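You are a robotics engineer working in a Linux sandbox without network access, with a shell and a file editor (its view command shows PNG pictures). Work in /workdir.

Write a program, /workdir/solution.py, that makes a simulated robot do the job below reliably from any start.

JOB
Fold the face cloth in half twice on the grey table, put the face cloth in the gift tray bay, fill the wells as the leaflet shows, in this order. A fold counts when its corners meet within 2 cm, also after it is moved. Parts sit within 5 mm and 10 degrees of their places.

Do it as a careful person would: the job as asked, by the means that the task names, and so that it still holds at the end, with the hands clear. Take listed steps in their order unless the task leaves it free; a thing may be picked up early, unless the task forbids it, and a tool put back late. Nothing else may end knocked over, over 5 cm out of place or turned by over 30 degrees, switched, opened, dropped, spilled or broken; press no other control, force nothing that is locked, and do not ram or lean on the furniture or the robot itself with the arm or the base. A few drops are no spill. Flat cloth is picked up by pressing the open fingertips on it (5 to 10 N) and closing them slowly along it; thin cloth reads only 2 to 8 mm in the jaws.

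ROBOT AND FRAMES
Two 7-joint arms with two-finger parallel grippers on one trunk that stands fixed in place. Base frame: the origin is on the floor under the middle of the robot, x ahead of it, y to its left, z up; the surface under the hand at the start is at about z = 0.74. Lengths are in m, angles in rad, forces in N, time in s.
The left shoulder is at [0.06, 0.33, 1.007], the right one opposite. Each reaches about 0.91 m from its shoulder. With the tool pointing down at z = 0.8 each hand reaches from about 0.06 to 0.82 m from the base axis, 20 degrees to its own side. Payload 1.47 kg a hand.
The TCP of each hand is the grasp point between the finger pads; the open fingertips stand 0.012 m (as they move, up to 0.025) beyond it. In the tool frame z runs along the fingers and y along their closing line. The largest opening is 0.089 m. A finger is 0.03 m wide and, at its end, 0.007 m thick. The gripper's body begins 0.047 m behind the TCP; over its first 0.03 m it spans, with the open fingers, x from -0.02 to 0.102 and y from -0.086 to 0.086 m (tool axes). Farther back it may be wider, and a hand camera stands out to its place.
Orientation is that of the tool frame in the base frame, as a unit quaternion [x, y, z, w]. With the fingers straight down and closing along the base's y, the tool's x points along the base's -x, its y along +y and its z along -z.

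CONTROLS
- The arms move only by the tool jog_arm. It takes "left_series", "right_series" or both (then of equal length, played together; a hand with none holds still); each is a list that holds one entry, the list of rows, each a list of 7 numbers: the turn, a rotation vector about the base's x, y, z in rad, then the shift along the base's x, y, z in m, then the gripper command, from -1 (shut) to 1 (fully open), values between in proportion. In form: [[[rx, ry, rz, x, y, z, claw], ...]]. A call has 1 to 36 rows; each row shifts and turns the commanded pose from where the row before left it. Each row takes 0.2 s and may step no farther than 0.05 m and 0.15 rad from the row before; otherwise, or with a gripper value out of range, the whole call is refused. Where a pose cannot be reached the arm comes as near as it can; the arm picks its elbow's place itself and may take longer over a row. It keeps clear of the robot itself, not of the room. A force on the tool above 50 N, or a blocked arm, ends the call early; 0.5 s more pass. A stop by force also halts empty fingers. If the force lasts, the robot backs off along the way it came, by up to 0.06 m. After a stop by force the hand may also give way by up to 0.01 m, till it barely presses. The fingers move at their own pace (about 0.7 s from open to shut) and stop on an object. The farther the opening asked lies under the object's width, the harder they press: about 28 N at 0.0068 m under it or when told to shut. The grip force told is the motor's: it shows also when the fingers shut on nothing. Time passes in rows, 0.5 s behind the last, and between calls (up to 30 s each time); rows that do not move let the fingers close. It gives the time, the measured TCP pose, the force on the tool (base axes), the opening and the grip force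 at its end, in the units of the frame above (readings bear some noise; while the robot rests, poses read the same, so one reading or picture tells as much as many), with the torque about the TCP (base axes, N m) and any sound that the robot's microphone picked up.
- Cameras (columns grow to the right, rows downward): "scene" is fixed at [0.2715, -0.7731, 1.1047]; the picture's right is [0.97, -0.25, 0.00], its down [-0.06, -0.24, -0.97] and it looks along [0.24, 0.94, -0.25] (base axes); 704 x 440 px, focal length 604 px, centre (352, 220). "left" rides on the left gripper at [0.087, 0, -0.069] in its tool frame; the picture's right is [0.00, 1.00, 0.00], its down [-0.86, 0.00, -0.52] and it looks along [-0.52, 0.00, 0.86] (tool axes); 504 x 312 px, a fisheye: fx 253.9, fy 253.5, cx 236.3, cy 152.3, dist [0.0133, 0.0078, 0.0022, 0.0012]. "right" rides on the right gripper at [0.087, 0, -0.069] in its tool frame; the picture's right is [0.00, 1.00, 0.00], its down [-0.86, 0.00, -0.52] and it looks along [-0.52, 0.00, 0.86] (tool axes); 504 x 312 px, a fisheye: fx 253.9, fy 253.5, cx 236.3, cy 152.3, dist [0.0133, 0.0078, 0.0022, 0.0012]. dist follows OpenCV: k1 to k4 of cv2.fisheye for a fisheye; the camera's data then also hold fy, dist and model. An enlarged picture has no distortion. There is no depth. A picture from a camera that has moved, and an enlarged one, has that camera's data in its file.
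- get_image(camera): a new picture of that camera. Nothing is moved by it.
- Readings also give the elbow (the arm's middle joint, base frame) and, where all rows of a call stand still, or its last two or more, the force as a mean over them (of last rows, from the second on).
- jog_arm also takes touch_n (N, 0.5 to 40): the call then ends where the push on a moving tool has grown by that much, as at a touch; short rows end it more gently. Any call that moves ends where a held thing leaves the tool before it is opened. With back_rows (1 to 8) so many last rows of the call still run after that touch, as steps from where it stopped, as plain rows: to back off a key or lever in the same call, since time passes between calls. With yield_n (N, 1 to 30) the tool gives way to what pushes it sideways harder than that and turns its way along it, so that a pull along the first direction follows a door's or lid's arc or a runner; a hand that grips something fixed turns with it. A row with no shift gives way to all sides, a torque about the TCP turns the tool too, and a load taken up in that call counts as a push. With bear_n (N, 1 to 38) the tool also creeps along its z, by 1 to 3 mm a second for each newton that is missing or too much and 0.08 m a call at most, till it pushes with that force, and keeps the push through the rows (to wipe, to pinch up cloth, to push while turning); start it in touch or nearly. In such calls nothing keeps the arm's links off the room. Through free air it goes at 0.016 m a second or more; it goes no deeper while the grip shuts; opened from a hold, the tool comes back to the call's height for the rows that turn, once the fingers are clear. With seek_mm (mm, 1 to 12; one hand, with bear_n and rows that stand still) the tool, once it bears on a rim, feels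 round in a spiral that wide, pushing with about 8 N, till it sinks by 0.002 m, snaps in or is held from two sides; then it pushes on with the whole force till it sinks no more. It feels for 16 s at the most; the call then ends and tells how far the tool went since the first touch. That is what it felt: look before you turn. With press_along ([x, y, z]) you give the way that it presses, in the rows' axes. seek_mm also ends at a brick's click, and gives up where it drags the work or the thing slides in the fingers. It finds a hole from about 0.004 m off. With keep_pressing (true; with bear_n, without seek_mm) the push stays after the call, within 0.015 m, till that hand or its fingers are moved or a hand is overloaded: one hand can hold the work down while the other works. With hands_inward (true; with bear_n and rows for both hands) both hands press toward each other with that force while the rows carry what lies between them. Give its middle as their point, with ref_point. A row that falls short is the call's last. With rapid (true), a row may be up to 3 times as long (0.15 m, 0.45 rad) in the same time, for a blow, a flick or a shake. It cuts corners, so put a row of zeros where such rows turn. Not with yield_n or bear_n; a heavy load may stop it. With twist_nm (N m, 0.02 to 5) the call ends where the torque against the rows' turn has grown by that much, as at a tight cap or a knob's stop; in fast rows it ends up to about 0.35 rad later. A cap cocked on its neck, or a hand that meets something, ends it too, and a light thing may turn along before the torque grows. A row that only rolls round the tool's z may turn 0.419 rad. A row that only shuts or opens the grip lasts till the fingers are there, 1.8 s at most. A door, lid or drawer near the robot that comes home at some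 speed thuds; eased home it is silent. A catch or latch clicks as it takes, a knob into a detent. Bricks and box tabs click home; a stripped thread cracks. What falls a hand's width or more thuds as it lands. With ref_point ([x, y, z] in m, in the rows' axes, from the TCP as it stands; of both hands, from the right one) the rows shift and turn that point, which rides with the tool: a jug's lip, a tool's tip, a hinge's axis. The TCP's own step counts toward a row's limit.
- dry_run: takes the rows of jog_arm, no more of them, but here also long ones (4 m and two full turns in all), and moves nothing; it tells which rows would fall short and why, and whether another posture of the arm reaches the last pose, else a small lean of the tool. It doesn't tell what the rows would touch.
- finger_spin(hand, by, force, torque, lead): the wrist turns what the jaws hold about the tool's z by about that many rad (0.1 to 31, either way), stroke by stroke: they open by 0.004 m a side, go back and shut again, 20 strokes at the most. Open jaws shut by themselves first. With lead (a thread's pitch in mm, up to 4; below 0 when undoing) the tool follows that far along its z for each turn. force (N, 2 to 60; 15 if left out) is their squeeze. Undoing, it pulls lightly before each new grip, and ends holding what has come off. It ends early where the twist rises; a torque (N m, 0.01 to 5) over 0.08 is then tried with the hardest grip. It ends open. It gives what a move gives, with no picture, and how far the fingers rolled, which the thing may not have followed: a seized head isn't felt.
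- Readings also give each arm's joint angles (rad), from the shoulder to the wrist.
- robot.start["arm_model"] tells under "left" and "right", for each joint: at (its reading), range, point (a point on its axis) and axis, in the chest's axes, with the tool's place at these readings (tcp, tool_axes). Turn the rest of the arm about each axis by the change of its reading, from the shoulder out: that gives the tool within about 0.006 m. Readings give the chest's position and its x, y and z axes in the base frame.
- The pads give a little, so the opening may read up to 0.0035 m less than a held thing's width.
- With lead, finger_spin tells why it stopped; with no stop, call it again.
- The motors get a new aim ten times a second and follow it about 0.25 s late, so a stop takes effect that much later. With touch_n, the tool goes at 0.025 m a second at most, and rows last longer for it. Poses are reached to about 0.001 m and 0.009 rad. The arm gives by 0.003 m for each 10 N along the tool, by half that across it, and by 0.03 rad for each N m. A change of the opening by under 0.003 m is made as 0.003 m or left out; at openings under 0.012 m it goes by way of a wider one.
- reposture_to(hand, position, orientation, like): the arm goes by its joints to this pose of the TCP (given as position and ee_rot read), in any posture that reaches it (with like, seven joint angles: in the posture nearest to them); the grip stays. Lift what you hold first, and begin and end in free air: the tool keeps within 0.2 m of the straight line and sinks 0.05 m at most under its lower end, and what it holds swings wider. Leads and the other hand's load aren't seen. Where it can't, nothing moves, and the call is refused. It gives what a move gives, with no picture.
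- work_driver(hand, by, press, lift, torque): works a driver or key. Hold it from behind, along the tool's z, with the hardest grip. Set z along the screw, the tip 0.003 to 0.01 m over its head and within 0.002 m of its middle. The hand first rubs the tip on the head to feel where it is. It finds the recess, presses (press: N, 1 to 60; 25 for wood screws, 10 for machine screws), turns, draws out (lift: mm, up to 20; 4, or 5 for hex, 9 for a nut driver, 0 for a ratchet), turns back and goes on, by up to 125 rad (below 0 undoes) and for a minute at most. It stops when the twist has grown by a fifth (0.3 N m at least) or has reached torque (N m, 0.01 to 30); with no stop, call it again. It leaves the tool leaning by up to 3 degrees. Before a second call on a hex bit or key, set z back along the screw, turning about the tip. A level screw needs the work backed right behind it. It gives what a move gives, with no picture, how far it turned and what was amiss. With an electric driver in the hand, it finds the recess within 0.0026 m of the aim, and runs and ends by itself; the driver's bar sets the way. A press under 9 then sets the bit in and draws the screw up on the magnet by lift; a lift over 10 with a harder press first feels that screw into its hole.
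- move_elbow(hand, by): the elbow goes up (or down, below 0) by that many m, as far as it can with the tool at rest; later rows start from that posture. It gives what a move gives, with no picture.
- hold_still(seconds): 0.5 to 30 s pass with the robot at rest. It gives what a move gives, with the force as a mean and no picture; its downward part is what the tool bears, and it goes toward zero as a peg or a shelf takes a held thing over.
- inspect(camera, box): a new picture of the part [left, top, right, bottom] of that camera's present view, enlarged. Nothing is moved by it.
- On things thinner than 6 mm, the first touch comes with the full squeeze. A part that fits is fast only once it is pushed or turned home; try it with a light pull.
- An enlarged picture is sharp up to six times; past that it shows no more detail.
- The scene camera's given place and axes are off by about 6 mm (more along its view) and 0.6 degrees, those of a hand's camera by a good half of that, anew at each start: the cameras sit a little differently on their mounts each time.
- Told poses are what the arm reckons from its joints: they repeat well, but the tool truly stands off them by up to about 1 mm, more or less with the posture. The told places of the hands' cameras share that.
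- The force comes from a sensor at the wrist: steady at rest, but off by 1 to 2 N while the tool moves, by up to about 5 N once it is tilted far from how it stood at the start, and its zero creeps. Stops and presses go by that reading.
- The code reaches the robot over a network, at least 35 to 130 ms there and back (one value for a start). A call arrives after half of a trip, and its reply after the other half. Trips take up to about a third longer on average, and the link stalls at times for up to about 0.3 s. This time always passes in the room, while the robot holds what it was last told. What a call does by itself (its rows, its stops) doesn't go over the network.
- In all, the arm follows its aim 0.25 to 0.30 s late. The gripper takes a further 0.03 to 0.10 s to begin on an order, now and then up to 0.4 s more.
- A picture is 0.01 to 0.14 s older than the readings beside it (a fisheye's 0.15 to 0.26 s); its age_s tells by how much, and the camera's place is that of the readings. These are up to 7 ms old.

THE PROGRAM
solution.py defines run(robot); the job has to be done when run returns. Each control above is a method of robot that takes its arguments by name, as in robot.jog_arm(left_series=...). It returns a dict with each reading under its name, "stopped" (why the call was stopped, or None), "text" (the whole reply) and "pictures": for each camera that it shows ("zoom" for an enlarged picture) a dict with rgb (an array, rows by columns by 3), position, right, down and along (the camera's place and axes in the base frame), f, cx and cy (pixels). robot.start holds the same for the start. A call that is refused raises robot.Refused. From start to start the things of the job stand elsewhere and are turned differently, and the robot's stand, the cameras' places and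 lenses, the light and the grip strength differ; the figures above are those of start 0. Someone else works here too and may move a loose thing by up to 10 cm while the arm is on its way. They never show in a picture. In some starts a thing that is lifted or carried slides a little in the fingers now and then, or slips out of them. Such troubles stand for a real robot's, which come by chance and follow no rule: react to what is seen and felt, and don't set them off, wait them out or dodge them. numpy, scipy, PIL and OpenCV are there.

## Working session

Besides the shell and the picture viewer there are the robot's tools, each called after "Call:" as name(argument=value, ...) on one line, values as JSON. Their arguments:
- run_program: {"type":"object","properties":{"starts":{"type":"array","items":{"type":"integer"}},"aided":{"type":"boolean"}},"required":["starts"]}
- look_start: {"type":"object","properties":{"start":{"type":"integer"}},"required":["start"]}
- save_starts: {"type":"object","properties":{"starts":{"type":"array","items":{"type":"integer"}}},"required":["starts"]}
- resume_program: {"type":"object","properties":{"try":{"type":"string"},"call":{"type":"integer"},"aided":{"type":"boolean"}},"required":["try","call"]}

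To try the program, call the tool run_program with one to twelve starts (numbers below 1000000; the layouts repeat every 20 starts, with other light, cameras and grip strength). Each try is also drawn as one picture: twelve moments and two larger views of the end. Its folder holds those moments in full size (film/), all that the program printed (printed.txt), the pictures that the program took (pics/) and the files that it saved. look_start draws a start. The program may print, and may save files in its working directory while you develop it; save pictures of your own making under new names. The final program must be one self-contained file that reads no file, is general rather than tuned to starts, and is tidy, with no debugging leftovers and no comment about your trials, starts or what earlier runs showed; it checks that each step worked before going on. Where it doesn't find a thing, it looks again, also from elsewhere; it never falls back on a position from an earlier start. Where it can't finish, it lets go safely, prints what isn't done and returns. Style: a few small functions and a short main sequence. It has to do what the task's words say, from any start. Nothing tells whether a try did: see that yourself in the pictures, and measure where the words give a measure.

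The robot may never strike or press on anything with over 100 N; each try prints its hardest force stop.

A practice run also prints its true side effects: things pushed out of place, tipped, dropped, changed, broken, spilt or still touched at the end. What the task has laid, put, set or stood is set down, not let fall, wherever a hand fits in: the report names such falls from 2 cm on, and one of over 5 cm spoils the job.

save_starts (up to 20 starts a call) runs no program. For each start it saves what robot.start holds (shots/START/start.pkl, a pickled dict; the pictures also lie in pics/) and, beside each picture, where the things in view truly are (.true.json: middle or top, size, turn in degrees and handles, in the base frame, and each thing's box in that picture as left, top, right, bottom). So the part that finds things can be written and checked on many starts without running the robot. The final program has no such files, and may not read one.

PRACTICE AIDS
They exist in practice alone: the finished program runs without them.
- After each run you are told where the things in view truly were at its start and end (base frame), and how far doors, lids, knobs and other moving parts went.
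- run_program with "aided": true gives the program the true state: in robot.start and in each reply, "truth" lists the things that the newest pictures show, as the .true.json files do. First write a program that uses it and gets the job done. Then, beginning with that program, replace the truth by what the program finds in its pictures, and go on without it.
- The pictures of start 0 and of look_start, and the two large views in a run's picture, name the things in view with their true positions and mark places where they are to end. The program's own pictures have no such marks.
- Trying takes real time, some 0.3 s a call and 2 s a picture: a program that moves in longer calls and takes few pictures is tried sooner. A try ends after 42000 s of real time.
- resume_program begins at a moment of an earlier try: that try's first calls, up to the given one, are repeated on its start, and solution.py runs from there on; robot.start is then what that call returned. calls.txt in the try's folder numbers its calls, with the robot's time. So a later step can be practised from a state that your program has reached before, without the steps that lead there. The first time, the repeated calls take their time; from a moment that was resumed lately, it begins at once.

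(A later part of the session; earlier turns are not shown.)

Call:
run_program(starts=[14,34,54,74,94,181,183,187,190,191,196,198], aided=true)

```text
start 14: the program ran to its end; ended at 398 s after 263 calls; force stops 0; side effects: none; picture: runs/028_start14/film.png
truly, at the start (base frame, m): face cloth middle [0.553, 0.189, 0.772], its own corners [[0.578, 0.255, 0.743], [0.504, 0.194, 0.743], [0.539, 0.093, 0.743], [0.658, 0.201, 0.747]], 25% lying open; grey table top [0.709, 0.161, 0.74], turned -90.0 degrees; gift tray bay top [0.626, -0.059, 0.744], turned -90.0 degrees; yellow guest soap middle [0.476, -0.069, 0.752], turned 111.0 degrees; orange guest soap middle [0.39, -0.091, 0.752], turned 90.0 degrees; red guest soap middle [0.445, 0.015, 0.752], turned -143.0 degrees; purple guest soap middle [0.483, -0.287, 0.752], turned 118.0 degrees; blue guest soap middle [0.391, -0.21, 0.752], turned -103.0 degrees; green guest soap middle [0.451, -0.157, 0.752], turned 92.0 degrees; bath oil vial middle [0.366, -0.035, 0.774], turned -174.0 degrees; bath oil vial middle [0.407, -0.265, 0.774], turned -51.0 degrees; lip balm stick middle [0.393, 0.009, 0.772], turned 87.0 degrees; lip balm stick middle [0.466, -0.233, 0.772], turned -18.0 degrees; yellow soap strip middle [0.599, -0.386, 0.747], turned -1.0 degrees; gift tray middle [0.626, -0.137, 0.752], turned -90.0 degrees; purple soap strip middle [0.599, -0.43, 0.747], turned 0.0 degrees
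truly, at the end (base frame, m): face cloth middle [0.413, 0.259, 0.748], its own corners [[0.462, 0.397, 0.756], [0.461, 0.129, 0.749], [0.484, 0.118, 0.745], [0.438, 0.385, 0.743]], 50% lying open; grey table top [0.709, 0.161, 0.74], turned -90.0 degrees; gift tray bay top [0.626, -0.059, 0.744], turned -90.0 degrees; yellow guest soap middle [0.476, -0.069, 0.752], turned 111.0 degrees; orange guest soap middle [0.39, -0.091, 0.752], turned 90.0 degrees; red guest soap middle [0.445, 0.015, 0.752], turned -143.0 degrees; purple guest soap middle [0.369, -0.149, 0.752], turned 78.0 degrees; blue guest soap middle [0.391, -0.21, 0.752], turned -103.0 degrees; green guest soap middle [0.48, -0.21, 0.752], turned 92.0 degrees; bath oil vial middle [0.366, -0.035, 0.774], turned -174.0 degrees; bath oil vial middle [0.444, -0.13, 0.774], turned -41.0 degrees; lip balm stick middle [0.393, 0.009, 0.772], turned 87.0 degrees; lip balm stick middle [0.443, -0.278, 0.772], turned 160.0 degrees; lip balm stick middle [0.419, -0.038, 0.772], turned -18.0 degrees; purple soap strip middle [0.599, -0.43, 0.747], turned 0.0 degrees; yellow soap strip middle [0.599, -0.386, 0.747], turned -1.0 degrees

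start 34: the program ran to its end; ended at 410 s after 289 calls; force stops 0; side effects: none; picture: runs/028_start34/film.png
truly, at the start (base frame, m): face cloth middle [0.553, 0.189, 0.772], its own corners [[0.578, 0.255, 0.743], [0.504, 0.194, 0.743], [0.539, 0.093, 0.743], [0.658, 0.201, 0.747]], 25% lying open; grey table top [0.709, 0.161, 0.74], turned -90.0 degrees; gift tray bay top [0.626, -0.059, 0.744], turned -90.0 degrees; yellow guest soap middle [0.476, -0.069, 0.752], turned 111.0 degrees; orange guest soap middle [0.39, -0.091, 0.752], turned 90.0 degrees; red guest soap middle [0.445, 0.015, 0.752], turned -143.0 degrees; purple guest soap middle [0.483, -0.287, 0.752], turned 118.0 degrees; blue guest soap middle [0.391, -0.21, 0.752], turned -103.0 degrees; green guest soap middle [0.451, -0.157, 0.752], turned 92.0 degrees; bath oil vial middle [0.366, -0.035, 0.774], turned -174.0 degrees; bath oil vial middle [0.407, -0.265, 0.774], turned -51.0 degrees; lip balm stick middle [0.393, 0.009, 0.772], turned 87.0 degrees; lip balm stick middle [0.466, -0.233, 0.772], turned -18.0 degrees; yellow soap strip middle [0.599, -0.386, 0.747], turned -1.0 degrees; gift tray middle [0.626, -0.137, 0.752], turned -90.0 degrees; purple soap strip middle [0.599, -0.43, 0.747], turned 0.0 degrees
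truly, at the end (base frame, m): face cloth middle [0.415, 0.258, 0.747], its own corners [[0.465, 0.111, 0.743], [0.453, 0.12, 0.749], [0.488, 0.388, 0.749], [0.496, 0.387, 0.743]], 52% lying open; grey table top [0.709, 0.161, 0.74], turned -90.0 degrees; gift tray bay top [0.626, -0.059, 0.744], turned -90.0 degrees; yellow guest soap middle [0.476, -0.069, 0.752], turned 111.0 degrees; orange guest soap middle [0.39, -0.091, 0.752], turned 90.0 degrees; red guest soap middle [0.445, 0.015, 0.752], turned -143.0 degrees; purple guest soap middle [0.369, -0.154, 0.752], turned 78.0 degrees; blue guest soap middle [0.391, -0.21, 0.752], turned -103.0 degrees; green guest soap middle [0.482, -0.214, 0.752], turned 86.0 degrees; bath oil vial middle [0.366, -0.035, 0.774], turned -174.0 degrees; bath oil vial middle [0.443, -0.127, 0.774], turned -36.0 degrees; lip balm stick middle [0.393, 0.009, 0.772], turned 87.0 degrees; lip balm stick middle [0.441, -0.282, 0.772], turned 99.0 degrees; lip balm stick middle [0.42, -0.041, 0.772], turned -18.0 degrees; purple soap strip middle [0.599, -0.43, 0.747], turned 0.0 degrees; green soap strip middle [0.599, -0.473, 0.747], turned 1.0 degrees

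start 54: the program ran to its end; ended at 480 s after 328 calls; force stops 0; side effects: face cloth is still touched; picture: runs/028_start54/film.png
truly, at the start (base frame, m): face cloth middle [0.553, 0.189, 0.772], its own corners [[0.578, 0.255, 0.743], [0.504, 0.194, 0.743], [0.539, 0.093, 0.743], [0.658, 0.201, 0.747]], 25% lying open; grey table top [0.709, 0.161, 0.74], turned -90.0 degrees; gift tray bay top [0.626, -0.059, 0.744], turned -90.0 degrees; yellow guest soap middle [0.476, -0.069, 0.752], turned 111.0 degrees; orange guest soap middle [0.39, -0.091, 0.752], turned 90.0 degrees; red guest soap middle [0.445, 0.015, 0.752], turned -143.0 degrees; purple guest soap middle [0.483, -0.287, 0.752], turned 118.0 degrees; blue guest soap middle [0.391, -0.21, 0.752], turned -103.0 degrees; green guest soap middle [0.451, -0.157, 0.752], turned 92.0 degrees; bath oil vial middle [0.366, -0.035, 0.774], turned -174.0 degrees; bath oil vial middle [0.407, -0.265, 0.774], turned -51.0 degrees; lip balm stick middle [0.393, 0.009, 0.772], turned 87.0 degrees; lip balm stick middle [0.466, -0.233, 0.772], turned -18.0 degrees; yellow soap strip middle [0.599, -0.386, 0.747], turned -1.0 degrees; purple soap strip middle [0.599, -0.43, 0.747], turned 0.0 degrees; gift tray middle [0.626, -0.137, 0.752], turned -90.0 degrees
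truly, at the end (base frame, m): face cloth middle [0.418, 0.264, 0.747], its own corners [[0.462, 0.383, 0.75], [0.439, 0.149, 0.754], [0.481, 0.121, 0.743], [0.489, 0.397, 0.748]], 52% lying open; grey table top [0.709, 0.161, 0.74], turned -90.0 degrees; gift tray bay top [0.626, -0.059, 0.744], turned -90.0 degrees; yellow guest soap middle [0.476, -0.069, 0.752], turned 111.0 degrees; orange guest soap middle [0.39, -0.091, 0.752], turned 90.0 degrees; red guest soap middle [0.445, 0.015, 0.752], turned -143.0 degrees; purple guest soap middle [0.37, -0.15, 0.752], turned 78.0 degrees; blue guest soap middle [0.391, -0.21, 0.752], turned -103.0 degrees; green guest soap middle [0.483, -0.21, 0.752], turned 92.0 degrees; bath oil vial middle [0.366, -0.035, 0.774], turned -174.0 degrees; bath oil vial middle [0.446, -0.126, 0.774], turned -37.0 degrees; lip balm stick middle [0.393, 0.009, 0.772], turned 87.0 degrees; lip balm stick middle [0.417, -0.039, 0.772], turned -18.0 degrees; teal t-shirt middle [0.762, 0.39, 0.775], its own corners (two of the hem, then the upper outer ends) [[0.681, 0.396, 0.742], [0.758, 0.411, 0.742], [0.778, 0.293, 0.741], [0.702, 0.464, 0.743]], the middle of its top edge [0.841, 0.335, 0.741], 17% lying open; gift tray middle [0.626, -0.137, 0.752], turned -90.0 degrees

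start 74: the program ran to its end; ended at 391 s after 269 calls; force stops 0; side effects: none; picture: runs/028_start74/film.png
truly, at the start (base frame, m): face cloth middle [0.553, 0.189, 0.772], its own corners [[0.578, 0.255, 0.743], [0.504, 0.194, 0.743], [0.539, 0.093, 0.743], [0.658, 0.201, 0.747]], 25% lying open; grey table top [0.709, 0.161, 0.74], turned -90.0 degrees; gift tray bay top [0.626, -0.059, 0.744], turned -90.0 degrees; yellow guest soap middle [0.476, -0.069, 0.752], turned 111.0 degrees; orange guest soap middle [0.39, -0.091, 0.752], turned 90.0 degrees; red guest soap middle [0.445, 0.015, 0.752], turned -143.0 degrees; purple guest soap middle [0.483, -0.287, 0.752], turned 118.0 degrees; blue guest soap middle [0.391, -0.21, 0.752], turned -103.0 degrees; green guest soap middle [0.451, -0.157, 0.752], turned 92.0 degrees; bath oil vial middle [0.366, -0.035, 0.774], turned -174.0 degrees; bath oil vial middle [0.407, -0.265, 0.774], turned -51.0 degrees; lip balm stick middle [0.393, 0.009, 0.772], turned 87.0 degrees; lip balm stick middle [0.466, -0.233, 0.772], turned -18.0 degrees; gift tray middle [0.626, -0.137, 0.752], turned -90.0 degrees; yellow soap strip middle [0.599, -0.386, 0.747], turned -1.0 degrees; purple soap strip middle [0.599, -0.43, 0.747], turned 0.0 degrees
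truly, at the end (base frame, m): face cloth middle [0.408, 0.257, 0.747], its own corners [[0.453, 0.394, 0.759], [0.458, 0.127, 0.749], [0.484, 0.116, 0.743], [0.428, 0.38, 0.743]], 52% lying open; grey table top [0.709, 0.161, 0.74], turned -90.0 degrees; gift tray bay top [0.626, -0.059, 0.744], turned -90.0 degrees; yellow guest soap middle [0.476, -0.069, 0.752], turned 111.0 degrees; orange guest soap middle [0.39, -0.091, 0.752], turned 90.0 degrees; red guest soap middle [0.445, 0.015, 0.752], turned -143.0 degrees; purple guest soap middle [0.37, -0.151, 0.752], turned 78.0 degrees; blue guest soap middle [0.391, -0.21, 0.752], turned -103.0 degrees; green guest soap middle [0.482, -0.212, 0.752], turned 92.0 degrees; bath oil vial middle [0.366, -0.035, 0.774], turned -174.0 degrees; bath oil vial middle [0.444, -0.126, 0.774], turned -32.0 degrees; lip balm stick middle [0.393, 0.009, 0.772], turned 87.0 degrees; lip balm stick middle [0.442, -0.281, 0.772], turned -108.0 degrees; lip balm stick middle [0.417, -0.039, 0.772], turned -29.0 degrees; purple soap strip middle [0.599, -0.43, 0.747], turned 0.0 degrees; green soap strip middle [0.599, -0.473, 0.747], turned 1.0 degrees

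start 94: the program ran to its end; ended at 369 s after 264 calls; force stops 0; side effects: none; picture: runs/028_start94/film.png
truly, at the start (base frame, m): face cloth middle [0.553, 0.189, 0.772], its own corners [[0.578, 0.255, 0.743], [0.504, 0.194, 0.743], [0.539, 0.093, 0.743], [0.658, 0.2, 0.747]], 25% lying open; grey table top [0.709, 0.161, 0.74], turned -90.0 degrees; gift tray bay top [0.626, -0.06, 0.744], turned -90.0 degrees; yellow guest soap middle [0.476, -0.069, 0.752], turned 111.0 degrees; orange guest soap middle [0.39, -0.091, 0.752], turned 90.0 degrees; red guest soap middle [0.445, 0.015, 0.752], turned -143.0 degrees; purple guest soap middle [0.483, -0.287, 0.752], turned 118.0 degrees; blue guest soap middle [0.391, -0.21, 0.752], turned -103.0 degrees; green guest soap middle [0.451, -0.157, 0.752], turned 92.0 degrees; bath oil vial middle [0.366, -0.035, 0.774], turned -174.0 degrees; bath oil vial middle [0.407, -0.266, 0.774], turned -51.0 degrees; lip balm stick middle [0.393, 0.009, 0.772], turned 87.0 degrees; lip balm stick middle [0.466, -0.233, 0.772], turned -18.0 degrees; yellow soap strip middle [0.599, -0.386, 0.747], turned -1.0 degrees; purple soap strip middle [0.599, -0.43, 0.747], turned 0.0 degrees; green soap strip middle [0.599, -0.473, 0.747], turned 1.0 degrees
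truly, at the end (base frame, m): face cloth middle [0.423, 0.276, 0.746], its own corners [[0.486, 0.415, 0.743], [0.492, 0.139, 0.743], [0.492, 0.146, 0.749], [0.478, 0.417, 0.75]], 52% lying open; grey table top [0.709, 0.161, 0.74], turned -90.0 degrees; gift tray bay top [0.626, -0.06, 0.744], turned -90.0 degrees; yellow guest soap middle [0.476, -0.069, 0.752], turned 111.0 degrees; orange guest soap middle [0.39, -0.091, 0.752], turned 90.0 degrees; red guest soap middle [0.445, 0.015, 0.752], turned -143.0 degrees; purple guest soap middle [0.369, -0.15, 0.752], turned 78.0 degrees; blue guest soap middle [0.391, -0.21, 0.752], turned -103.0 degrees; green guest soap middle [0.482, -0.211, 0.752], turned 93.0 degrees; bath oil vial middle [0.366, -0.035, 0.774], turned -174.0 degrees; bath oil vial middle [0.445, -0.125, 0.774], turned -42.0 degrees; lip balm stick middle [0.393, 0.009, 0.772], turned 87.0 degrees; lip balm stick middle [0.443, -0.282, 0.772], turned 82.0 degrees; lip balm stick middle [0.42, -0.038, 0.772], turned -18.0 degrees; purple soap strip middle [0.599, -0.43, 0.747], turned 0.0 degrees; green soap strip middle [0.599, -0.473, 0.747], turned 1.0 degrees

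start 181: the program ran to its end; ended at 194 s after 113 calls; force stops 0; side effects: none; picture: runs/028_start181/film.png
truly, at the start (base frame, m): face cloth middle [0.66, 0.234, 0.76], its own corners [[0.676, 0.307, 0.743], [0.604, 0.244, 0.743], [0.636, 0.092, 0.743], [0.762, 0.294, 0.744]], 36% lying open; grey table top [0.809, 0.211, 0.74], turned -90.0 degrees; gift tray bay top [0.726, -0.01, 0.744], turned -90.0 degrees; yellow guest soap middle [0.579, 0.034, 0.752], turned 156.0 degrees; orange guest soap middle [0.525, -0.276, 0.752], turned 79.0 degrees; red guest soap middle [0.568, 0.101, 0.752], turned -31.0 degrees; purple guest soap middle [0.497, 0.105, 0.752], turned -23.0 degrees; blue guest soap middle [0.516, -0.14, 0.752], turned 87.0 degrees; green guest soap middle [0.54, -0.045, 0.752], turned -143.0 degrees; bath oil vial middle [0.569, -0.222, 0.774], turned 165.0 degrees; bath oil vial middle [0.47, -0.245, 0.774], turned 148.0 degrees; lip balm stick middle [0.568, -0.128, 0.772], turned 81.0 degrees; lip balm stick middle [0.462, -0.183, 0.772], turned -126.0 degrees; lip balm stick middle [0.463, -0.071, 0.772], turned 82.0 degrees; yellow soap strip middle [0.699, -0.336, 0.747], turned -1.0 degrees; purple soap strip middle [0.699, -0.38, 0.747], turned 0.0 degrees
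truly, at the end (base frame, m): face cloth middle [0.518, 0.313, 0.747], its own corners [[0.579, 0.181, 0.749], [0.588, 0.176, 0.743], [0.585, 0.449, 0.743], [0.576, 0.449, 0.749]], 51% lying open; grey table top [0.809, 0.211, 0.74], turned -90.0 degrees; gift tray bay top [0.726, -0.01, 0.744], turned -90.0 degrees; yellow guest soap middle [0.579, 0.034, 0.752], turned 156.0 degrees; orange guest soap middle [0.525, -0.276, 0.752], turned 79.0 degrees; red guest soap middle [0.568, 0.101, 0.752], turned -31.0 degrees; purple guest soap middle [0.497, 0.105, 0.752], turned -23.0 degrees; blue guest soap middle [0.516, -0.14, 0.752], turned 87.0 degrees; green guest soap middle [0.54, -0.045, 0.752], turned -143.0 degrees; bath oil vial middle [0.569, -0.222, 0.774], turned 165.0 degrees; bath oil vial middle [0.47, -0.245, 0.774], turned 148.0 degrees; lip balm stick middle [0.568, -0.128, 0.772], turned 81.0 degrees; lip balm stick middle [0.462, -0.183, 0.772], turned -126.0 degrees; lip balm stick middle [0.463, -0.071, 0.772], turned 82.0 degrees; green soap strip middle [0.699, -0.423, 0.747], turned 1.0 degrees; orange soap strip middle [0.699, -0.467, 0.747], turned -1.0 degrees

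start 183: the program ran to its end; ended at 304 s after 151 calls; force stops 0; side effects: face cloth is still touched; picture: runs/028_start183/film.png
truly, at the start (base frame, m): face cloth middle [0.61, 0.384, 0.76], its own corners [[0.626, 0.457, 0.743], [0.554, 0.394, 0.743], [0.586, 0.243, 0.743], [0.712, 0.444, 0.744]], 36% lying open; grey table top [0.759, 0.361, 0.74], turned -90.0 degrees; gift tray bay top [0.676, 0.141, 0.744], turned -90.0 degrees; yellow guest soap middle [0.463, 0.241, 0.752], turned -67.0 degrees; orange guest soap middle [0.444, -0.084, 0.752], turned -134.0 degrees; red guest soap middle [0.509, 0.168, 0.752], turned 169.0 degrees; purple guest soap middle [0.524, 0.06, 0.752], turned 170.0 degrees; blue guest soap middle [0.428, 0.052, 0.752], turned -47.0 degrees; green guest soap middle [0.528, 0.244, 0.752], turned -91.0 degrees; bath oil vial middle [0.411, 0.139, 0.774], turned 178.0 degrees; bath oil vial middle [0.436, -0.019, 0.774], turned 98.0 degrees; lip balm stick middle [0.4, 0.233, 0.772], turned -170.0 degrees; lip balm stick middle [0.442, 0.181, 0.772], turned -96.0 degrees; lip balm stick middle [0.479, -0.017, 0.772], turned 16.0 degrees; yellow soap strip middle [0.649, -0.186, 0.747], turned -1.0 degrees; purple soap strip middle [0.649, -0.229, 0.747], turned 0.0 degrees
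truly, at the end (base frame, m): face cloth middle [0.533, 0.519, 0.753], its own corners [[0.567, 0.673, 0.747], [0.434, 0.485, 0.774], [0.53, 0.418, 0.743], [0.502, 0.541, 0.742]], 50% lying open; grey table top [0.759, 0.361, 0.74], turned -90.0 degrees; gift tray bay top [0.676, 0.141, 0.744], turned -90.0 degrees; yellow guest soap middle [0.463, 0.241, 0.752], turned -67.0 degrees; orange guest soap middle [0.444, -0.084, 0.752], turned -134.0 degrees; red guest soap middle [0.509, 0.168, 0.752], turned 169.0 degrees; purple guest soap middle [0.524, 0.06, 0.752], turned 170.0 degrees; blue guest soap middle [0.428, 0.052, 0.752], turned -47.0 degrees; green guest soap middle [0.528, 0.244, 0.752], turned -91.0 degrees; bath oil vial middle [0.411, 0.139, 0.774], turned 178.0 degrees; bath oil vial middle [0.436, -0.019, 0.774], turned 98.0 degrees; lip balm stick middle [0.468, 0.117, 0.772], turned -169.0 degrees; lip balm stick middle [0.442, 0.181, 0.772], turned -96.0 degrees; lip balm stick middle [0.479, -0.017, 0.772], turned 16.0 degrees; teal t-shirt middle [0.812, 0.59, 0.775], its own corners (two of the hem, then the upper outer ends) [[0.731, 0.596, 0.742], [0.808, 0.611, 0.742], [0.828, 0.493, 0.741], [0.752, 0.664, 0.743]], the middle of its top edge [0.891, 0.535, 0.741], 17% lying open; green soap strip middle [0.649, -0.447, 0.747], turned -1.0 degrees

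start 187: the program ran to its end; ended at 166 s after 105 calls; force stops 0; side effects: none; picture: runs/028_start187/film.png
truly, at the start (base frame, m): face cloth middle [0.56, 0.284, 0.76], its own corners [[0.576, 0.357, 0.743], [0.504, 0.294, 0.743], [0.536, 0.143, 0.743], [0.662, 0.344, 0.744]], 36% lying open; grey table top [0.709, 0.261, 0.74], turned -90.0 degrees; gift tray bay top [0.626, 0.041, 0.744], turned -90.0 degrees; yellow guest soap middle [0.475, 0.143, 0.752], turned -92.0 degrees; orange guest soap middle [0.374, -0.003, 0.752], turned -148.0 degrees; red guest soap middle [0.407, 0.144, 0.752], turned 48.0 degrees; purple guest soap middle [0.473, -0.158, 0.752], turned 107.0 degrees; blue guest soap middle [0.41, -0.125, 0.752], turned 88.0 degrees; green guest soap middle [0.479, 0.007, 0.752], turned 90.0 degrees; bath oil vial middle [0.424, 0.071, 0.774], turned -85.0 degrees; bath oil vial middle [0.365, -0.183, 0.774], turned 40.0 degrees; lip balm stick middle [0.459, -0.042, 0.772], turned 154.0 degrees; lip balm stick middle [0.43, 0.016, 0.772], turned -109.0 degrees; lip balm stick middle [0.4, -0.076, 0.772], turned 54.0 degrees; yellow soap strip middle [0.599, -0.286, 0.747], turned -1.0 degrees; gift tray middle [0.626, -0.037, 0.752], turned -90.0 degrees
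truly, at the end (base frame, m): face cloth middle [0.403, 0.356, 0.748], its own corners [[0.454, 0.491, 0.756], [0.448, 0.223, 0.752], [0.477, 0.216, 0.743], [0.428, 0.488, 0.743]], 48% lying open; grey table top [0.709, 0.261, 0.74], turned -90.0 degrees; gift tray bay top [0.626, 0.041, 0.744], turned -90.0 degrees; yellow guest soap middle [0.475, 0.143, 0.752], turned -92.0 degrees; orange guest soap middle [0.374, -0.003, 0.752], turned -148.0 degrees; red guest soap middle [0.407, 0.144, 0.752], turned 48.0 degrees; purple guest soap middle [0.473, -0.158, 0.752], turned 107.0 degrees; blue guest soap middle [0.41, -0.125, 0.752], turned 88.0 degrees; green guest soap middle [0.479, 0.007, 0.752], turned 90.0 degrees; bath oil vial middle [0.424, 0.071, 0.774], turned -85.0 degrees; bath oil vial middle [0.365, -0.183, 0.774], turned 40.0 degrees; lip balm stick middle [0.459, -0.042, 0.772], turned 154.0 degrees; lip balm stick middle [0.43, 0.016, 0.772], turned -109.0 degrees; lip balm stick middle [0.4, -0.076, 0.772], turned 54.0 degrees; orange soap strip middle [0.599, -0.417, 0.747], turned -1.0 degrees; blue soap strip middle [0.599, -0.46, 0.747], turned 0.0 degrees

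start 190: the program ran to its end; ended at 301 s after 180 calls; force stops 0; side effects: none; picture: runs/028_start190/film.png
truly, at the start (base frame, m): face cloth middle [0.51, 0.234, 0.76], its own corners [[0.526, 0.307, 0.743], [0.454, 0.244, 0.743], [0.486, 0.093, 0.743], [0.612, 0.294, 0.744]], 36% lying open; grey table top [0.659, 0.211, 0.74], turned -90.0 degrees; gift tray bay top [0.576, -0.009, 0.744], turned -90.0 degrees; yellow guest soap middle [0.422, 0.025, 0.752], turned 76.0 degrees; orange guest soap middle [0.343, 0.006, 0.752], turned -145.0 degrees; red guest soap middle [0.357, 0.084, 0.752], turned 97.0 degrees; purple guest soap middle [0.422, -0.217, 0.752], turned -167.0 degrees; blue guest soap middle [0.359, -0.186, 0.752], turned 91.0 degrees; green guest soap middle [0.365, -0.107, 0.752], turned 85.0 degrees; bath oil vial middle [0.442, 0.105, 0.774], turned 73.0 degrees; bath oil vial middle [0.405, -0.052, 0.774], turned -52.0 degrees; lip balm stick middle [0.307, 0.151, 0.772], turned 24.0 degrees; lip balm stick middle [0.305, -0.262, 0.772], turned 177.0 degrees; lip balm stick middle [0.303, -0.137, 0.772], turned -89.0 degrees; gift tray middle [0.576, -0.087, 0.752], turned -90.0 degrees; yellow soap strip middle [0.549, -0.336, 0.747], turned -1.0 degrees
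truly, at the end (base frame, m): face cloth middle [0.392, 0.423, 0.752], its own corners [[0.531, 0.364, 0.743], [0.358, 0.299, 0.743], [0.304, 0.33, 0.752], [0.466, 0.469, 0.753]], 47% lying open; grey table top [0.659, 0.211, 0.74], turned -90.0 degrees; gift tray bay top [0.576, -0.009, 0.744], turned -90.0 degrees; yellow guest soap middle [0.422, 0.025, 0.752], turned 76.0 degrees; orange guest soap middle [0.343, 0.006, 0.752], turned -145.0 degrees; red guest soap middle [0.357, 0.084, 0.752], turned 97.0 degrees; purple guest soap middle [0.422, -0.217, 0.752], turned -167.0 degrees; blue guest soap middle [0.359, -0.186, 0.752], turned 91.0 degrees; green guest soap middle [0.365, -0.107, 0.752], turned 85.0 degrees; bath oil vial middle [0.322, -0.057, 0.774], turned 73.0 degrees; bath oil vial middle [0.405, -0.052, 0.774], turned -52.0 degrees; lip balm stick middle [0.43, -0.105, 0.772], turned 34.0 degrees; lip balm stick middle [0.305, -0.262, 0.772], turned 177.0 degrees; lip balm stick middle [0.303, -0.137, 0.772], turned -89.0 degrees; teal t-shirt middle [0.712, 0.44, 0.775], its own corners (two of the hem, then the upper outer ends) [[0.631, 0.446, 0.742], [0.708, 0.461, 0.742], [0.728, 0.343, 0.741], [0.652, 0.514, 0.743]], the middle of its top edge [0.791, 0.385, 0.741], 17% lying open; gift leaflet middle [0.829, 0.037, 0.873], turned -102.0 degrees

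start 191: the program ran to its end; ended at 276 s after 158 calls; force stops 0; side effects: none; picture: runs/028_start191/film.png
truly, at the start (base frame, m): face cloth middle [0.56, 0.234, 0.76], its own corners [[0.576, 0.307, 0.743], [0.504, 0.244, 0.743], [0.536, 0.093, 0.743], [0.662, 0.294, 0.744]], 36% lying open; grey table top [0.709, 0.211, 0.74], turned -90.0 degrees; gift tray bay top [0.626, -0.009, 0.744], turned -90.0 degrees; yellow guest soap middle [0.476, -0.032, 0.752], turned 1.0 degrees; orange guest soap middle [0.385, 0.022, 0.752], turned 155.0 degrees; red guest soap middle [0.362, 0.19, 0.752], turned -159.0 degrees; purple guest soap middle [0.472, 0.07, 0.752], turned 50.0 degrees; blue guest soap middle [0.411, -0.241, 0.752], turned -146.0 degrees; green guest soap middle [0.41, -0.069, 0.752], turned -4.0 degrees; bath oil vial middle [0.474, -0.231, 0.774], turned -50.0 degrees; bath oil vial middle [0.38, -0.131, 0.774], turned 3.0 degrees; lip balm stick middle [0.484, -0.185, 0.772], turned 3.0 degrees; lip balm stick middle [0.369, -0.178, 0.772], turned 106.0 degrees; lip balm stick middle [0.411, -0.175, 0.772], turned 35.0 degrees; yellow soap strip middle [0.599, -0.336, 0.747], turned -1.0 degrees; purple soap strip middle [0.599, -0.38, 0.747], turned 0.0 degrees
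truly, at the end (base frame, m): face cloth middle [0.418, 0.317, 0.746], its own corners [[0.485, 0.453, 0.743], [0.479, 0.454, 0.75], [0.473, 0.184, 0.749], [0.49, 0.177, 0.744]], 53% lying open; grey table top [0.709, 0.211, 0.74], turned -90.0 degrees; gift tray bay top [0.626, -0.009, 0.744], turned -90.0 degrees; yellow guest soap middle [0.476, -0.032, 0.752], turned 1.0 degrees; orange guest soap middle [0.385, 0.022, 0.752], turned 155.0 degrees; red guest soap middle [0.37, 0.127, 0.752], turned -149.0 degrees; purple guest soap middle [0.472, 0.07, 0.752], turned 50.0 degrees; blue guest soap middle [0.411, -0.241, 0.752], turned -146.0 degrees; green guest soap middle [0.41, -0.069, 0.752], turned -4.0 degrees; bath oil vial middle [0.474, -0.231, 0.774], turned -50.0 degrees; bath oil vial middle [0.38, -0.131, 0.774], turned 3.0 degrees; lip balm stick middle [0.484, -0.185, 0.772], turned 3.0 degrees; lip balm stick middle [0.369, -0.178, 0.772], turned 106.0 degrees; lip balm stick middle [0.411, -0.175, 0.772], turned 35.0 degrees; green soap strip middle [0.599, -0.423, 0.747], turned 1.0 degrees; orange soap strip middle [0.599, -0.467, 0.747], turned -1.0 degrees

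start 196: the program ran to its end; ended at 196 s after 123 calls; force stops 0; side effects: none; picture: runs/028_start196/film.png
truly, at the start (base frame, m): face cloth middle [0.51, 0.334, 0.76], its own corners [[0.526, 0.407, 0.743], [0.454, 0.344, 0.743], [0.486, 0.192, 0.743], [0.612, 0.394, 0.744]], 36% lying open; grey table top [0.659, 0.311, 0.74], turned -90.0 degrees; gift tray bay top [0.576, 0.09, 0.744], turned -90.0 degrees; yellow guest soap middle [0.423, 0.161, 0.752], turned -26.0 degrees; orange guest soap middle [0.419, 0.073, 0.752], turned 154.0 degrees; red guest soap middle [0.346, 0.123, 0.752], turned 100.0 degrees; purple guest soap middle [0.43, -0.136, 0.752], turned 94.0 degrees; blue guest soap middle [0.327, -0.055, 0.752], turned -40.0 degrees; green guest soap middle [0.329, -0.129, 0.752], turned -83.0 degrees; bath oil vial middle [0.3, 0.176, 0.774], turned -124.0 degrees; bath oil vial middle [0.441, -0.059, 0.774], turned -50.0 degrees; lip balm stick middle [0.385, -0.019, 0.772], turned 168.0 degrees; lip balm stick middle [0.363, 0.037, 0.772], turned -24.0 degrees; lip balm stick middle [0.313, 0.002, 0.772], turned -119.0 degrees; yellow soap strip middle [0.549, -0.236, 0.747], turned -1.0 degrees; gift tray middle [0.576, 0.013, 0.752], turned -90.0 degrees
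truly, at the end (base frame, m): face cloth middle [0.381, 0.448, 0.747], its own corners [[0.438, 0.584, 0.748], [0.452, 0.581, 0.744], [0.448, 0.303, 0.748], [0.432, 0.316, 0.759]], 53% lying open; grey table top [0.659, 0.311, 0.74], turned -90.0 degrees; gift tray bay top [0.576, 0.09, 0.744], turned -90.0 degrees; yellow guest soap middle [0.423, 0.161, 0.752], turned -26.0 degrees; orange guest soap middle [0.419, 0.073, 0.752], turned 154.0 degrees; red guest soap middle [0.346, 0.123, 0.752], turned 100.0 degrees; purple guest soap middle [0.43, -0.136, 0.752], turned 94.0 degrees; blue guest soap middle [0.327, -0.055, 0.752], turned -40.0 degrees; green guest soap middle [0.329, -0.129, 0.752], turned -83.0 degrees; bath oil vial middle [0.319, 0.067, 0.774], turned -121.0 degrees; bath oil vial middle [0.441, -0.059, 0.774], turned -50.0 degrees; lip balm stick middle [0.385, -0.019, 0.772], turned 168.0 degrees; lip balm stick middle [0.363, 0.037, 0.772], turned -24.0 degrees; lip balm stick middle [0.313, 0.002, 0.772], turned -119.0 degrees; blue soap strip middle [0.549, -0.41, 0.747], turned 0.0 degrees; red soap strip middle [0.549, -0.454, 0.747], turned 1.0 degrees

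start 198: the program ran to its end; ended at 150 s after 95 calls; force stops 0; side effects: none; picture: runs/028_start198/film.png
truly, at the start (base frame, m): face cloth middle [0.56, 0.334, 0.76], its own corners [[0.576, 0.407, 0.743], [0.504, 0.344, 0.743], [0.536, 0.193, 0.743], [0.662, 0.394, 0.744]], 36% lying open; grey table top [0.709, 0.311, 0.74], turned -90.0 degrees; gift tray bay top [0.626, 0.091, 0.744], turned -90.0 degrees; yellow guest soap middle [0.472, 0.128, 0.752], turned -129.0 degrees; orange guest soap middle [0.379, 0.057, 0.752], turned -59.0 degrees; red guest soap middle [0.378, 0.182, 0.752], turned 89.0 degrees; purple guest soap middle [0.451, -0.14, 0.752], turned -117.0 degrees; blue guest soap middle [0.434, -0.07, 0.752], turned -180.0 degrees; green guest soap middle [0.447, -0.007, 0.752], turned -47.0 degrees; bath oil vial middle [0.405, 0.122, 0.774], turned -147.0 degrees; bath oil vial middle [0.375, -0.002, 0.774], turned 105.0 degrees; lip balm stick middle [0.359, -0.089, 0.772], turned -5.0 degrees; lip balm stick middle [0.468, 0.18, 0.772], turned 84.0 degrees; lip balm stick middle [0.381, -0.044, 0.772], turned 85.0 degrees; yellow soap strip middle [0.599, -0.236, 0.747], turned -1.0 degrees; purple soap strip middle [0.599, -0.28, 0.747], turned 0.0 degrees
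truly, at the end (base frame, m): face cloth middle [0.425, 0.433, 0.746], its own corners [[0.486, 0.571, 0.745], [0.5, 0.298, 0.743], [0.496, 0.303, 0.749], [0.478, 0.572, 0.754]], 52% lying open; grey table top [0.709, 0.311, 0.74], turned -90.0 degrees; gift tray bay top [0.626, 0.091, 0.744], turned -90.0 degrees; yellow guest soap middle [0.472, 0.128, 0.752], turned -129.0 degrees; orange guest soap middle [0.379, 0.057, 0.752], turned -59.0 degrees; red guest soap middle [0.378, 0.182, 0.752], turned 89.0 degrees; purple guest soap middle [0.451, -0.14, 0.752], turned -117.0 degrees; blue guest soap middle [0.434, -0.07, 0.752], turned -180.0 degrees; green guest soap middle [0.447, -0.007, 0.752], turned -47.0 degrees; bath oil vial middle [0.405, 0.122, 0.774], turned -147.0 degrees; bath oil vial middle [0.375, -0.002, 0.774], turned 105.0 degrees; lip balm stick middle [0.359, -0.089, 0.772], turned -5.0 degrees; lip balm stick middle [0.446, 0.066, 0.772], turned 84.0 degrees; lip balm stick middle [0.381, -0.044, 0.772], turned 85.0 degrees; blue soap strip middle [0.599, -0.41, 0.747], turned 0.0 degrees; red soap strip middle [0.599, -0.454, 0.747], turned 1.0 degrees
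```

```bash
cd /workdir; for s in 14 34 54 74 94; do echo "== $s"; cut -c1-150 runs/028_start$s/log.txt | grep -v "set_down\|settled\|grip\|REPOS" | head -32; done
```

```text
== 14
33 t=46 cloth folds 0 rag 1 L165 W151 a63 | -131,94,3 -205,33,3 -170,-68,3 -51,40,7 open 0.25 top 80 []
62 t=93.0 drag  -> [0.4047 0.2733]
65 t=96 cloth folds 0 rag 1 L174 W173 a72 | -310,200,10 -358,109,3 -225,19,3 -187,201,7 open 0.36 top 61 [([0.537, 0.2, 0.749], 90)]
87-96 t=133 sight_stray 0.55 balm at [538 199  11] tilt 89 head -24 | true tilt 90 yaw 66 err [ 1 -1  2]
139-148 t=216 sight_stray 0.57 balm at [537 200  11] tilt 90 head 156 | true tilt 90 yaw 66 err [0 0 2]
151-159 t=239 move_aside [ 0.4422 -0.2792] TURN
159-168 t=247 sight_stray 0.66 balm at [ 443 -279   12] tilt 91 head 90 | true tilt 90 yaw -180 err [0 0 3]
171-178 t=267 tip_over facing 90
178-187 t=275 sight_stray 1.00 balm at [ 444 -279   32] tilt 0 head 0 | true tilt 0 yaw 160 err [ 1 -1  0]
66-190 t=278 tidy_up filled 0 missing []
214 t=316 cloth folds 0 rag 1 L185 W178 a82 | -310,200,10 -358,109,3 -225,19,3 -187,201,7 open 0.36 top 61 []
226 t=334.8 take_corners  -> True
228 t=338.6 hang  -> 0.1659
230 t=346.9 lay_flat  -> None
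234 t=352 cloth folds 0 rag 1 L267 W280 a95 | -136,205,3 -92,-69,4 -323,38,14 -404,156,-5 open 0.87 top 30 []
249 t=375.4 take_corners  -> True
251 t=380.5 hang  -> 0.2319
259 t=392.1 first_fold  -> True
263 t=397 cloth folds 1 rag 0 L281 W144 a91 | -247,236,16 -248,-32,9 -225,-43,5 -271,224,3 open 0.50 top 23 []
CAP
== 34
33 t=44 cloth folds 0 rag 1 L175 W155 a63 | -131,94,3 -205,33,3 -170,-68,3 -51,40,7 open 0.25 top 80 []
62 t=85.8 drag  -> [0.411 0.313]
65 t=89 cloth folds 0 rag 1 L152 W186 a75 | -303,239,6 -348,147,3 -215,85,3 -177,222,7 open 0.32 top 64 [([0.466, 0.167, 0.749], 90)]
87-96 t=124 sight_stray 0.56 balm at [466 167  14] tilt 90 head -68 | true tilt 90 yaw -160 err [0 0 5]
96-105 t=133 sight_stray 0.71 balm at [466 167  14] tilt 91 head -68 | true tilt 90 yaw -160 err [0 0 5]
148-157 t=211 sight_stray 0.72 balm at [465 167  14] tilt 87 head 111 | true tilt 90 yaw -160 err [-1  0  5]
160-168 t=235 move_aside [ 0.4416 -0.2812] TURN
168-177 t=243 sight_stray 0.73 balm at [ 442 -280   13] tilt 90 head -89 | true tilt 90 yaw 178 err [0 1 4]
180-187 t=260 tip_over facing 90
187-196 t=268 sight_stray 1.00 balm at [ 441 -281   32] tilt 0 head 0 | true tilt 0 yaw 99 err [0 1 0]
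66-199 t=271 tidy_up filled 0 missing []
223 t=305 cloth folds 0 rag 1 L153 W186 a76 | -303,239,6 -348,147,3 -215,85,3 -177,222,7 open 0.32 top 64 []
235 t=322.7 take_corners  -> True
237 t=326.5 hang  -> 0.1430
239 t=333.0 lay_flat  -> None
243 t=339 cloth folds 0 rag 0 L273 W126 a8 | -167,4,2 -194,-47,3 -364,-12,17 -96,-29,43 open 0.30 top 43 []
255 t=355.1 take_corners  -> True
257 t=359.6 hang  -> 0.1554
259 t=366.8 lay_flat  -> None
263 t=372 cloth folds 0 rag 1 L266 W167 a87 | -223,5,9 -237,-64,3 -197,210,3 -357,37,20 open 0.50 top 42 []
275 t=388.0 take_corners  -> True
277 t=392.3 hang  -> 0.2274
285 t=404.8 first_fold  -> True
289 t=410 cloth folds 1 rag 0 L277 W142 a84 | -244,-50,3 -256,-41,9 -221,227,9 -213,226,3 open 0.52 top 28 []
CAP
== 54
36 t=50 cloth folds 0 rag 1 L174 W155 a62 | -131,94,3 -205,33,3 -170,-68,3 -51,40,7 open 0.25 top 80 []
65 t=94.5 drag  -> [0.4126 0.3099]
68 t=98 cloth folds 0 rag 1 L185 W175 a81 | -299,237,6 -347,143,3 -238,57,3 -173,225,7 open 0.34 top 61 [([0.545, 0.196, 0.749], 90)]
90-99 t=133 sight_stray 0.70 balm at [546 195  11] tilt 92 head -56 | true tilt 90 yaw 32 err [ 1 -1  2]
142-151 t=209 sight_stray 0.69 balm at [547 193  10] tilt 92 head -56 | true tilt 90 yaw 32 err [ 2 -3  1]
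154-162 t=234 move_aside [ 0.4425 -0.2793] TURN
162-171 t=241 sight_stray 0.74 balm at [ 442 -277   11] tilt 90 head 90 | true tilt 90 yaw -1 err [0 0 2]
174-181 t=261 tip_over facing 90
181-190 t=268 sight_stray 1.00 balm at [ 442 -277   32] tilt 0 head 0 | true tilt 0 yaw -70 err [0 0 0]
69-193 t=271 tidy_up filled 0 missing []
217 t=306 cloth folds 0 rag 1 L186 W175 a82 | -299,237,6 -347,143,3 -238,57,3 -173,225,7 open 0.34 top 61 []
229 t=327.3 take_corners  -> True
231 t=331.1 hang  -> 0.1571
233 t=338.7 lay_flat  -> None
237 t=344 cloth folds 0 rag 1 L272 W241 a95 | -133,190,4 -103,-79,3 -284,3,8 -319,148,11 open 0.81 top 39 []
249 t=359.6 take_corners  -> True
251 t=364.3 hang  -> 0.2272
259 t=374.6 first_fold  -> True
263 t=380 cloth folds 0 rag 0 L276 W145 a87 | -249,216,13 -259,-52,9 -232,-54,3 -274,214,3 open 0.47 top 26 []
275 t=394.1 take_corners  -> True
277 t=398.8 hang  -> 0.2384
279 t=405.4 lay_flat  -> None
283 t=410 cloth folds 0 rag 1 L283 W117 a90 | -318,231,26 -359,-34,23 -341,-39,24 -301,231,18 open 0.39 top 31 []
295 t=426.3 take_corners  -> True
297 t=431.7 hang  -> 0.2480
301 t=437.7 first_fold  -> False
303 t=445.7 lay_flat  -> None
307 t=451 cloth folds 0 rag 1 L274 W163 a89 | -232,238,3 -232,-36,3 -412,12,-1 -285,230,3 open 0.53 top 31 []
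319 t=466.5 take_corners  -> True
321 t=471.3 hang  -> 0.2314
CAP
== 74
33 t=46 cloth folds 0 rag 1 L171 W154 a61 | -131,94,3 -205,33,3 -170,-68,3 -51,40,7 open 0.25 top 80 []
62 t=91.8 drag  -> [0.4415 0.3719]
65 t=94 cloth folds 0 rag 1 L188 W160 a71 | -265,294,5 -315,208,3 -219,102,3 -147,281,7 open 0.33 top 61 [([0.55, 0.191, 0.749], 90)]
87-96 t=128 sight_stray 0.69 balm at [549 191  10] tilt 91 head -70 | true tilt 90 yaw -160 err [-1  0  1]
139-148 t=206 sight_stray 0.69 balm at [549 191  12] tilt 90 head -70 | true tilt 90 yaw -160 err [-1  0  3]
151-159 t=229 move_aside [ 0.4427 -0.2795] TURN
159-168 t=236 sight_stray 0.72 balm at [ 441 -280   11] tilt 90 head -89 | true tilt 90 yaw -179 err [-1  1  2]
171-178 t=254 tip_over facing 90
178-187 t=261 sight_stray 1.00 balm at [ 441 -281   32] tilt 0 head 0 | true tilt 0 yaw -108 err [-1  0  0]
66-190 t=264 tidy_up filled 0 missing []
214 t=299 cloth folds 0 rag 1 L191 W161 a75 | -265,294,5 -315,208,3 -219,102,3 -147,281,7 open 0.33 top 61 []
226 t=322.7 take_corners  -> True
228 t=327.3 hang  -> 0.1475
230 t=333.6 lay_flat  -> None
234 t=339 cloth folds 0 rag 1 L268 W221 a91 | -144,175,3 -136,-94,3 -305,25,18 -322,151,15 open 0.75 top 44 []
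240 t=350.8 drag  -> [0.4597 0.3007]
243 t=354 cloth folds 0 rag 1 L269 W221 a75 | -147,232,3 -212,-37,3 -333,134,12 -312,263,10 open 0.76 top 43 []
255 t=370.1 take_corners  -> True
257 t=375.4 hang  -> 0.2305
265 t=386.0 first_fold  -> True
269 t=391 cloth folds 1 rag 0 L276 W148 a91 | -256,233,19 -251,-34,9 -225,-45,3 -281,219,3 open 0.52 top 21 []
CAP
== 94
36 t=49 cloth folds 0 rag 1 L174 W156 a61 | -131,94,3 -205,33,3 -170,-68,3 -51,39,7 open 0.25 top 80 []
65 t=93.2 drag  -> [0.4023 0.2732]
68 t=96 cloth folds 0 rag 1 L176 W197 a78 | -314,201,6 -352,103,4 -220,25,3 -188,214,7 open 0.38 top 61 [([0.539, 0.194, 0.749], 90)]
90-99 t=132 sight_stray 0.69 balm at [538 194  10] tilt 89 head -44 | true tilt 90 yaw -132 err [-1  0  1]
142-151 t=209 sight_stray 0.68 balm at [538 194  10] tilt 87 head 135 | true tilt 90 yaw -132 err [-1  0  1]
LOST 160 h64 after 3.3 of 30 rows at [-170 -116   51] w0.0 stopped in row 13 (right hand): the held thing left the tool; the comm
   part balm [  8  32 -74] tilt 90
154-163 t=228 move_aside [0.5396 0.045 ] TURN
163-172 t=237 sight_stray 0.68 balm at [547  76  10] tilt 87 head 166 | true tilt 90 yaw -100 err [ 0 -1  1]
175-183 t=259 move_aside [ 0.4421 -0.2791] TURN
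183-192 t=266 sight_stray 0.67 balm at [ 442 -281   12] tilt 93 head 90 | true tilt 90 yaw 2 err [-1 -1  3]
195-202 t=285 tip_over facing 90
202-211 t=293 sight_stray 1.00 balm at [ 442 -282   32] tilt 0 head 0 | true tilt 0 yaw 82 err [-1  0  0]
69-214 t=296 tidy_up filled 0 missing []
238 t=330 cloth folds 0 rag 1 L177 W196 a79 | -314,201,6 -352,103,4 -220,25,3 -188,214,7 open 0.38 top 61 []
250 t=345.9 take_corners  -> True
252 t=352.0 hang  -> 0.2410
260 t=363.7 first_fold  -> True
264 t=369 cloth folds 1 rag 0 L283 W139 a91 | -223,254,3 -217,-22,3 -217,-15,9 -231,256,10 open 0.52 top 18 []
CAP
```

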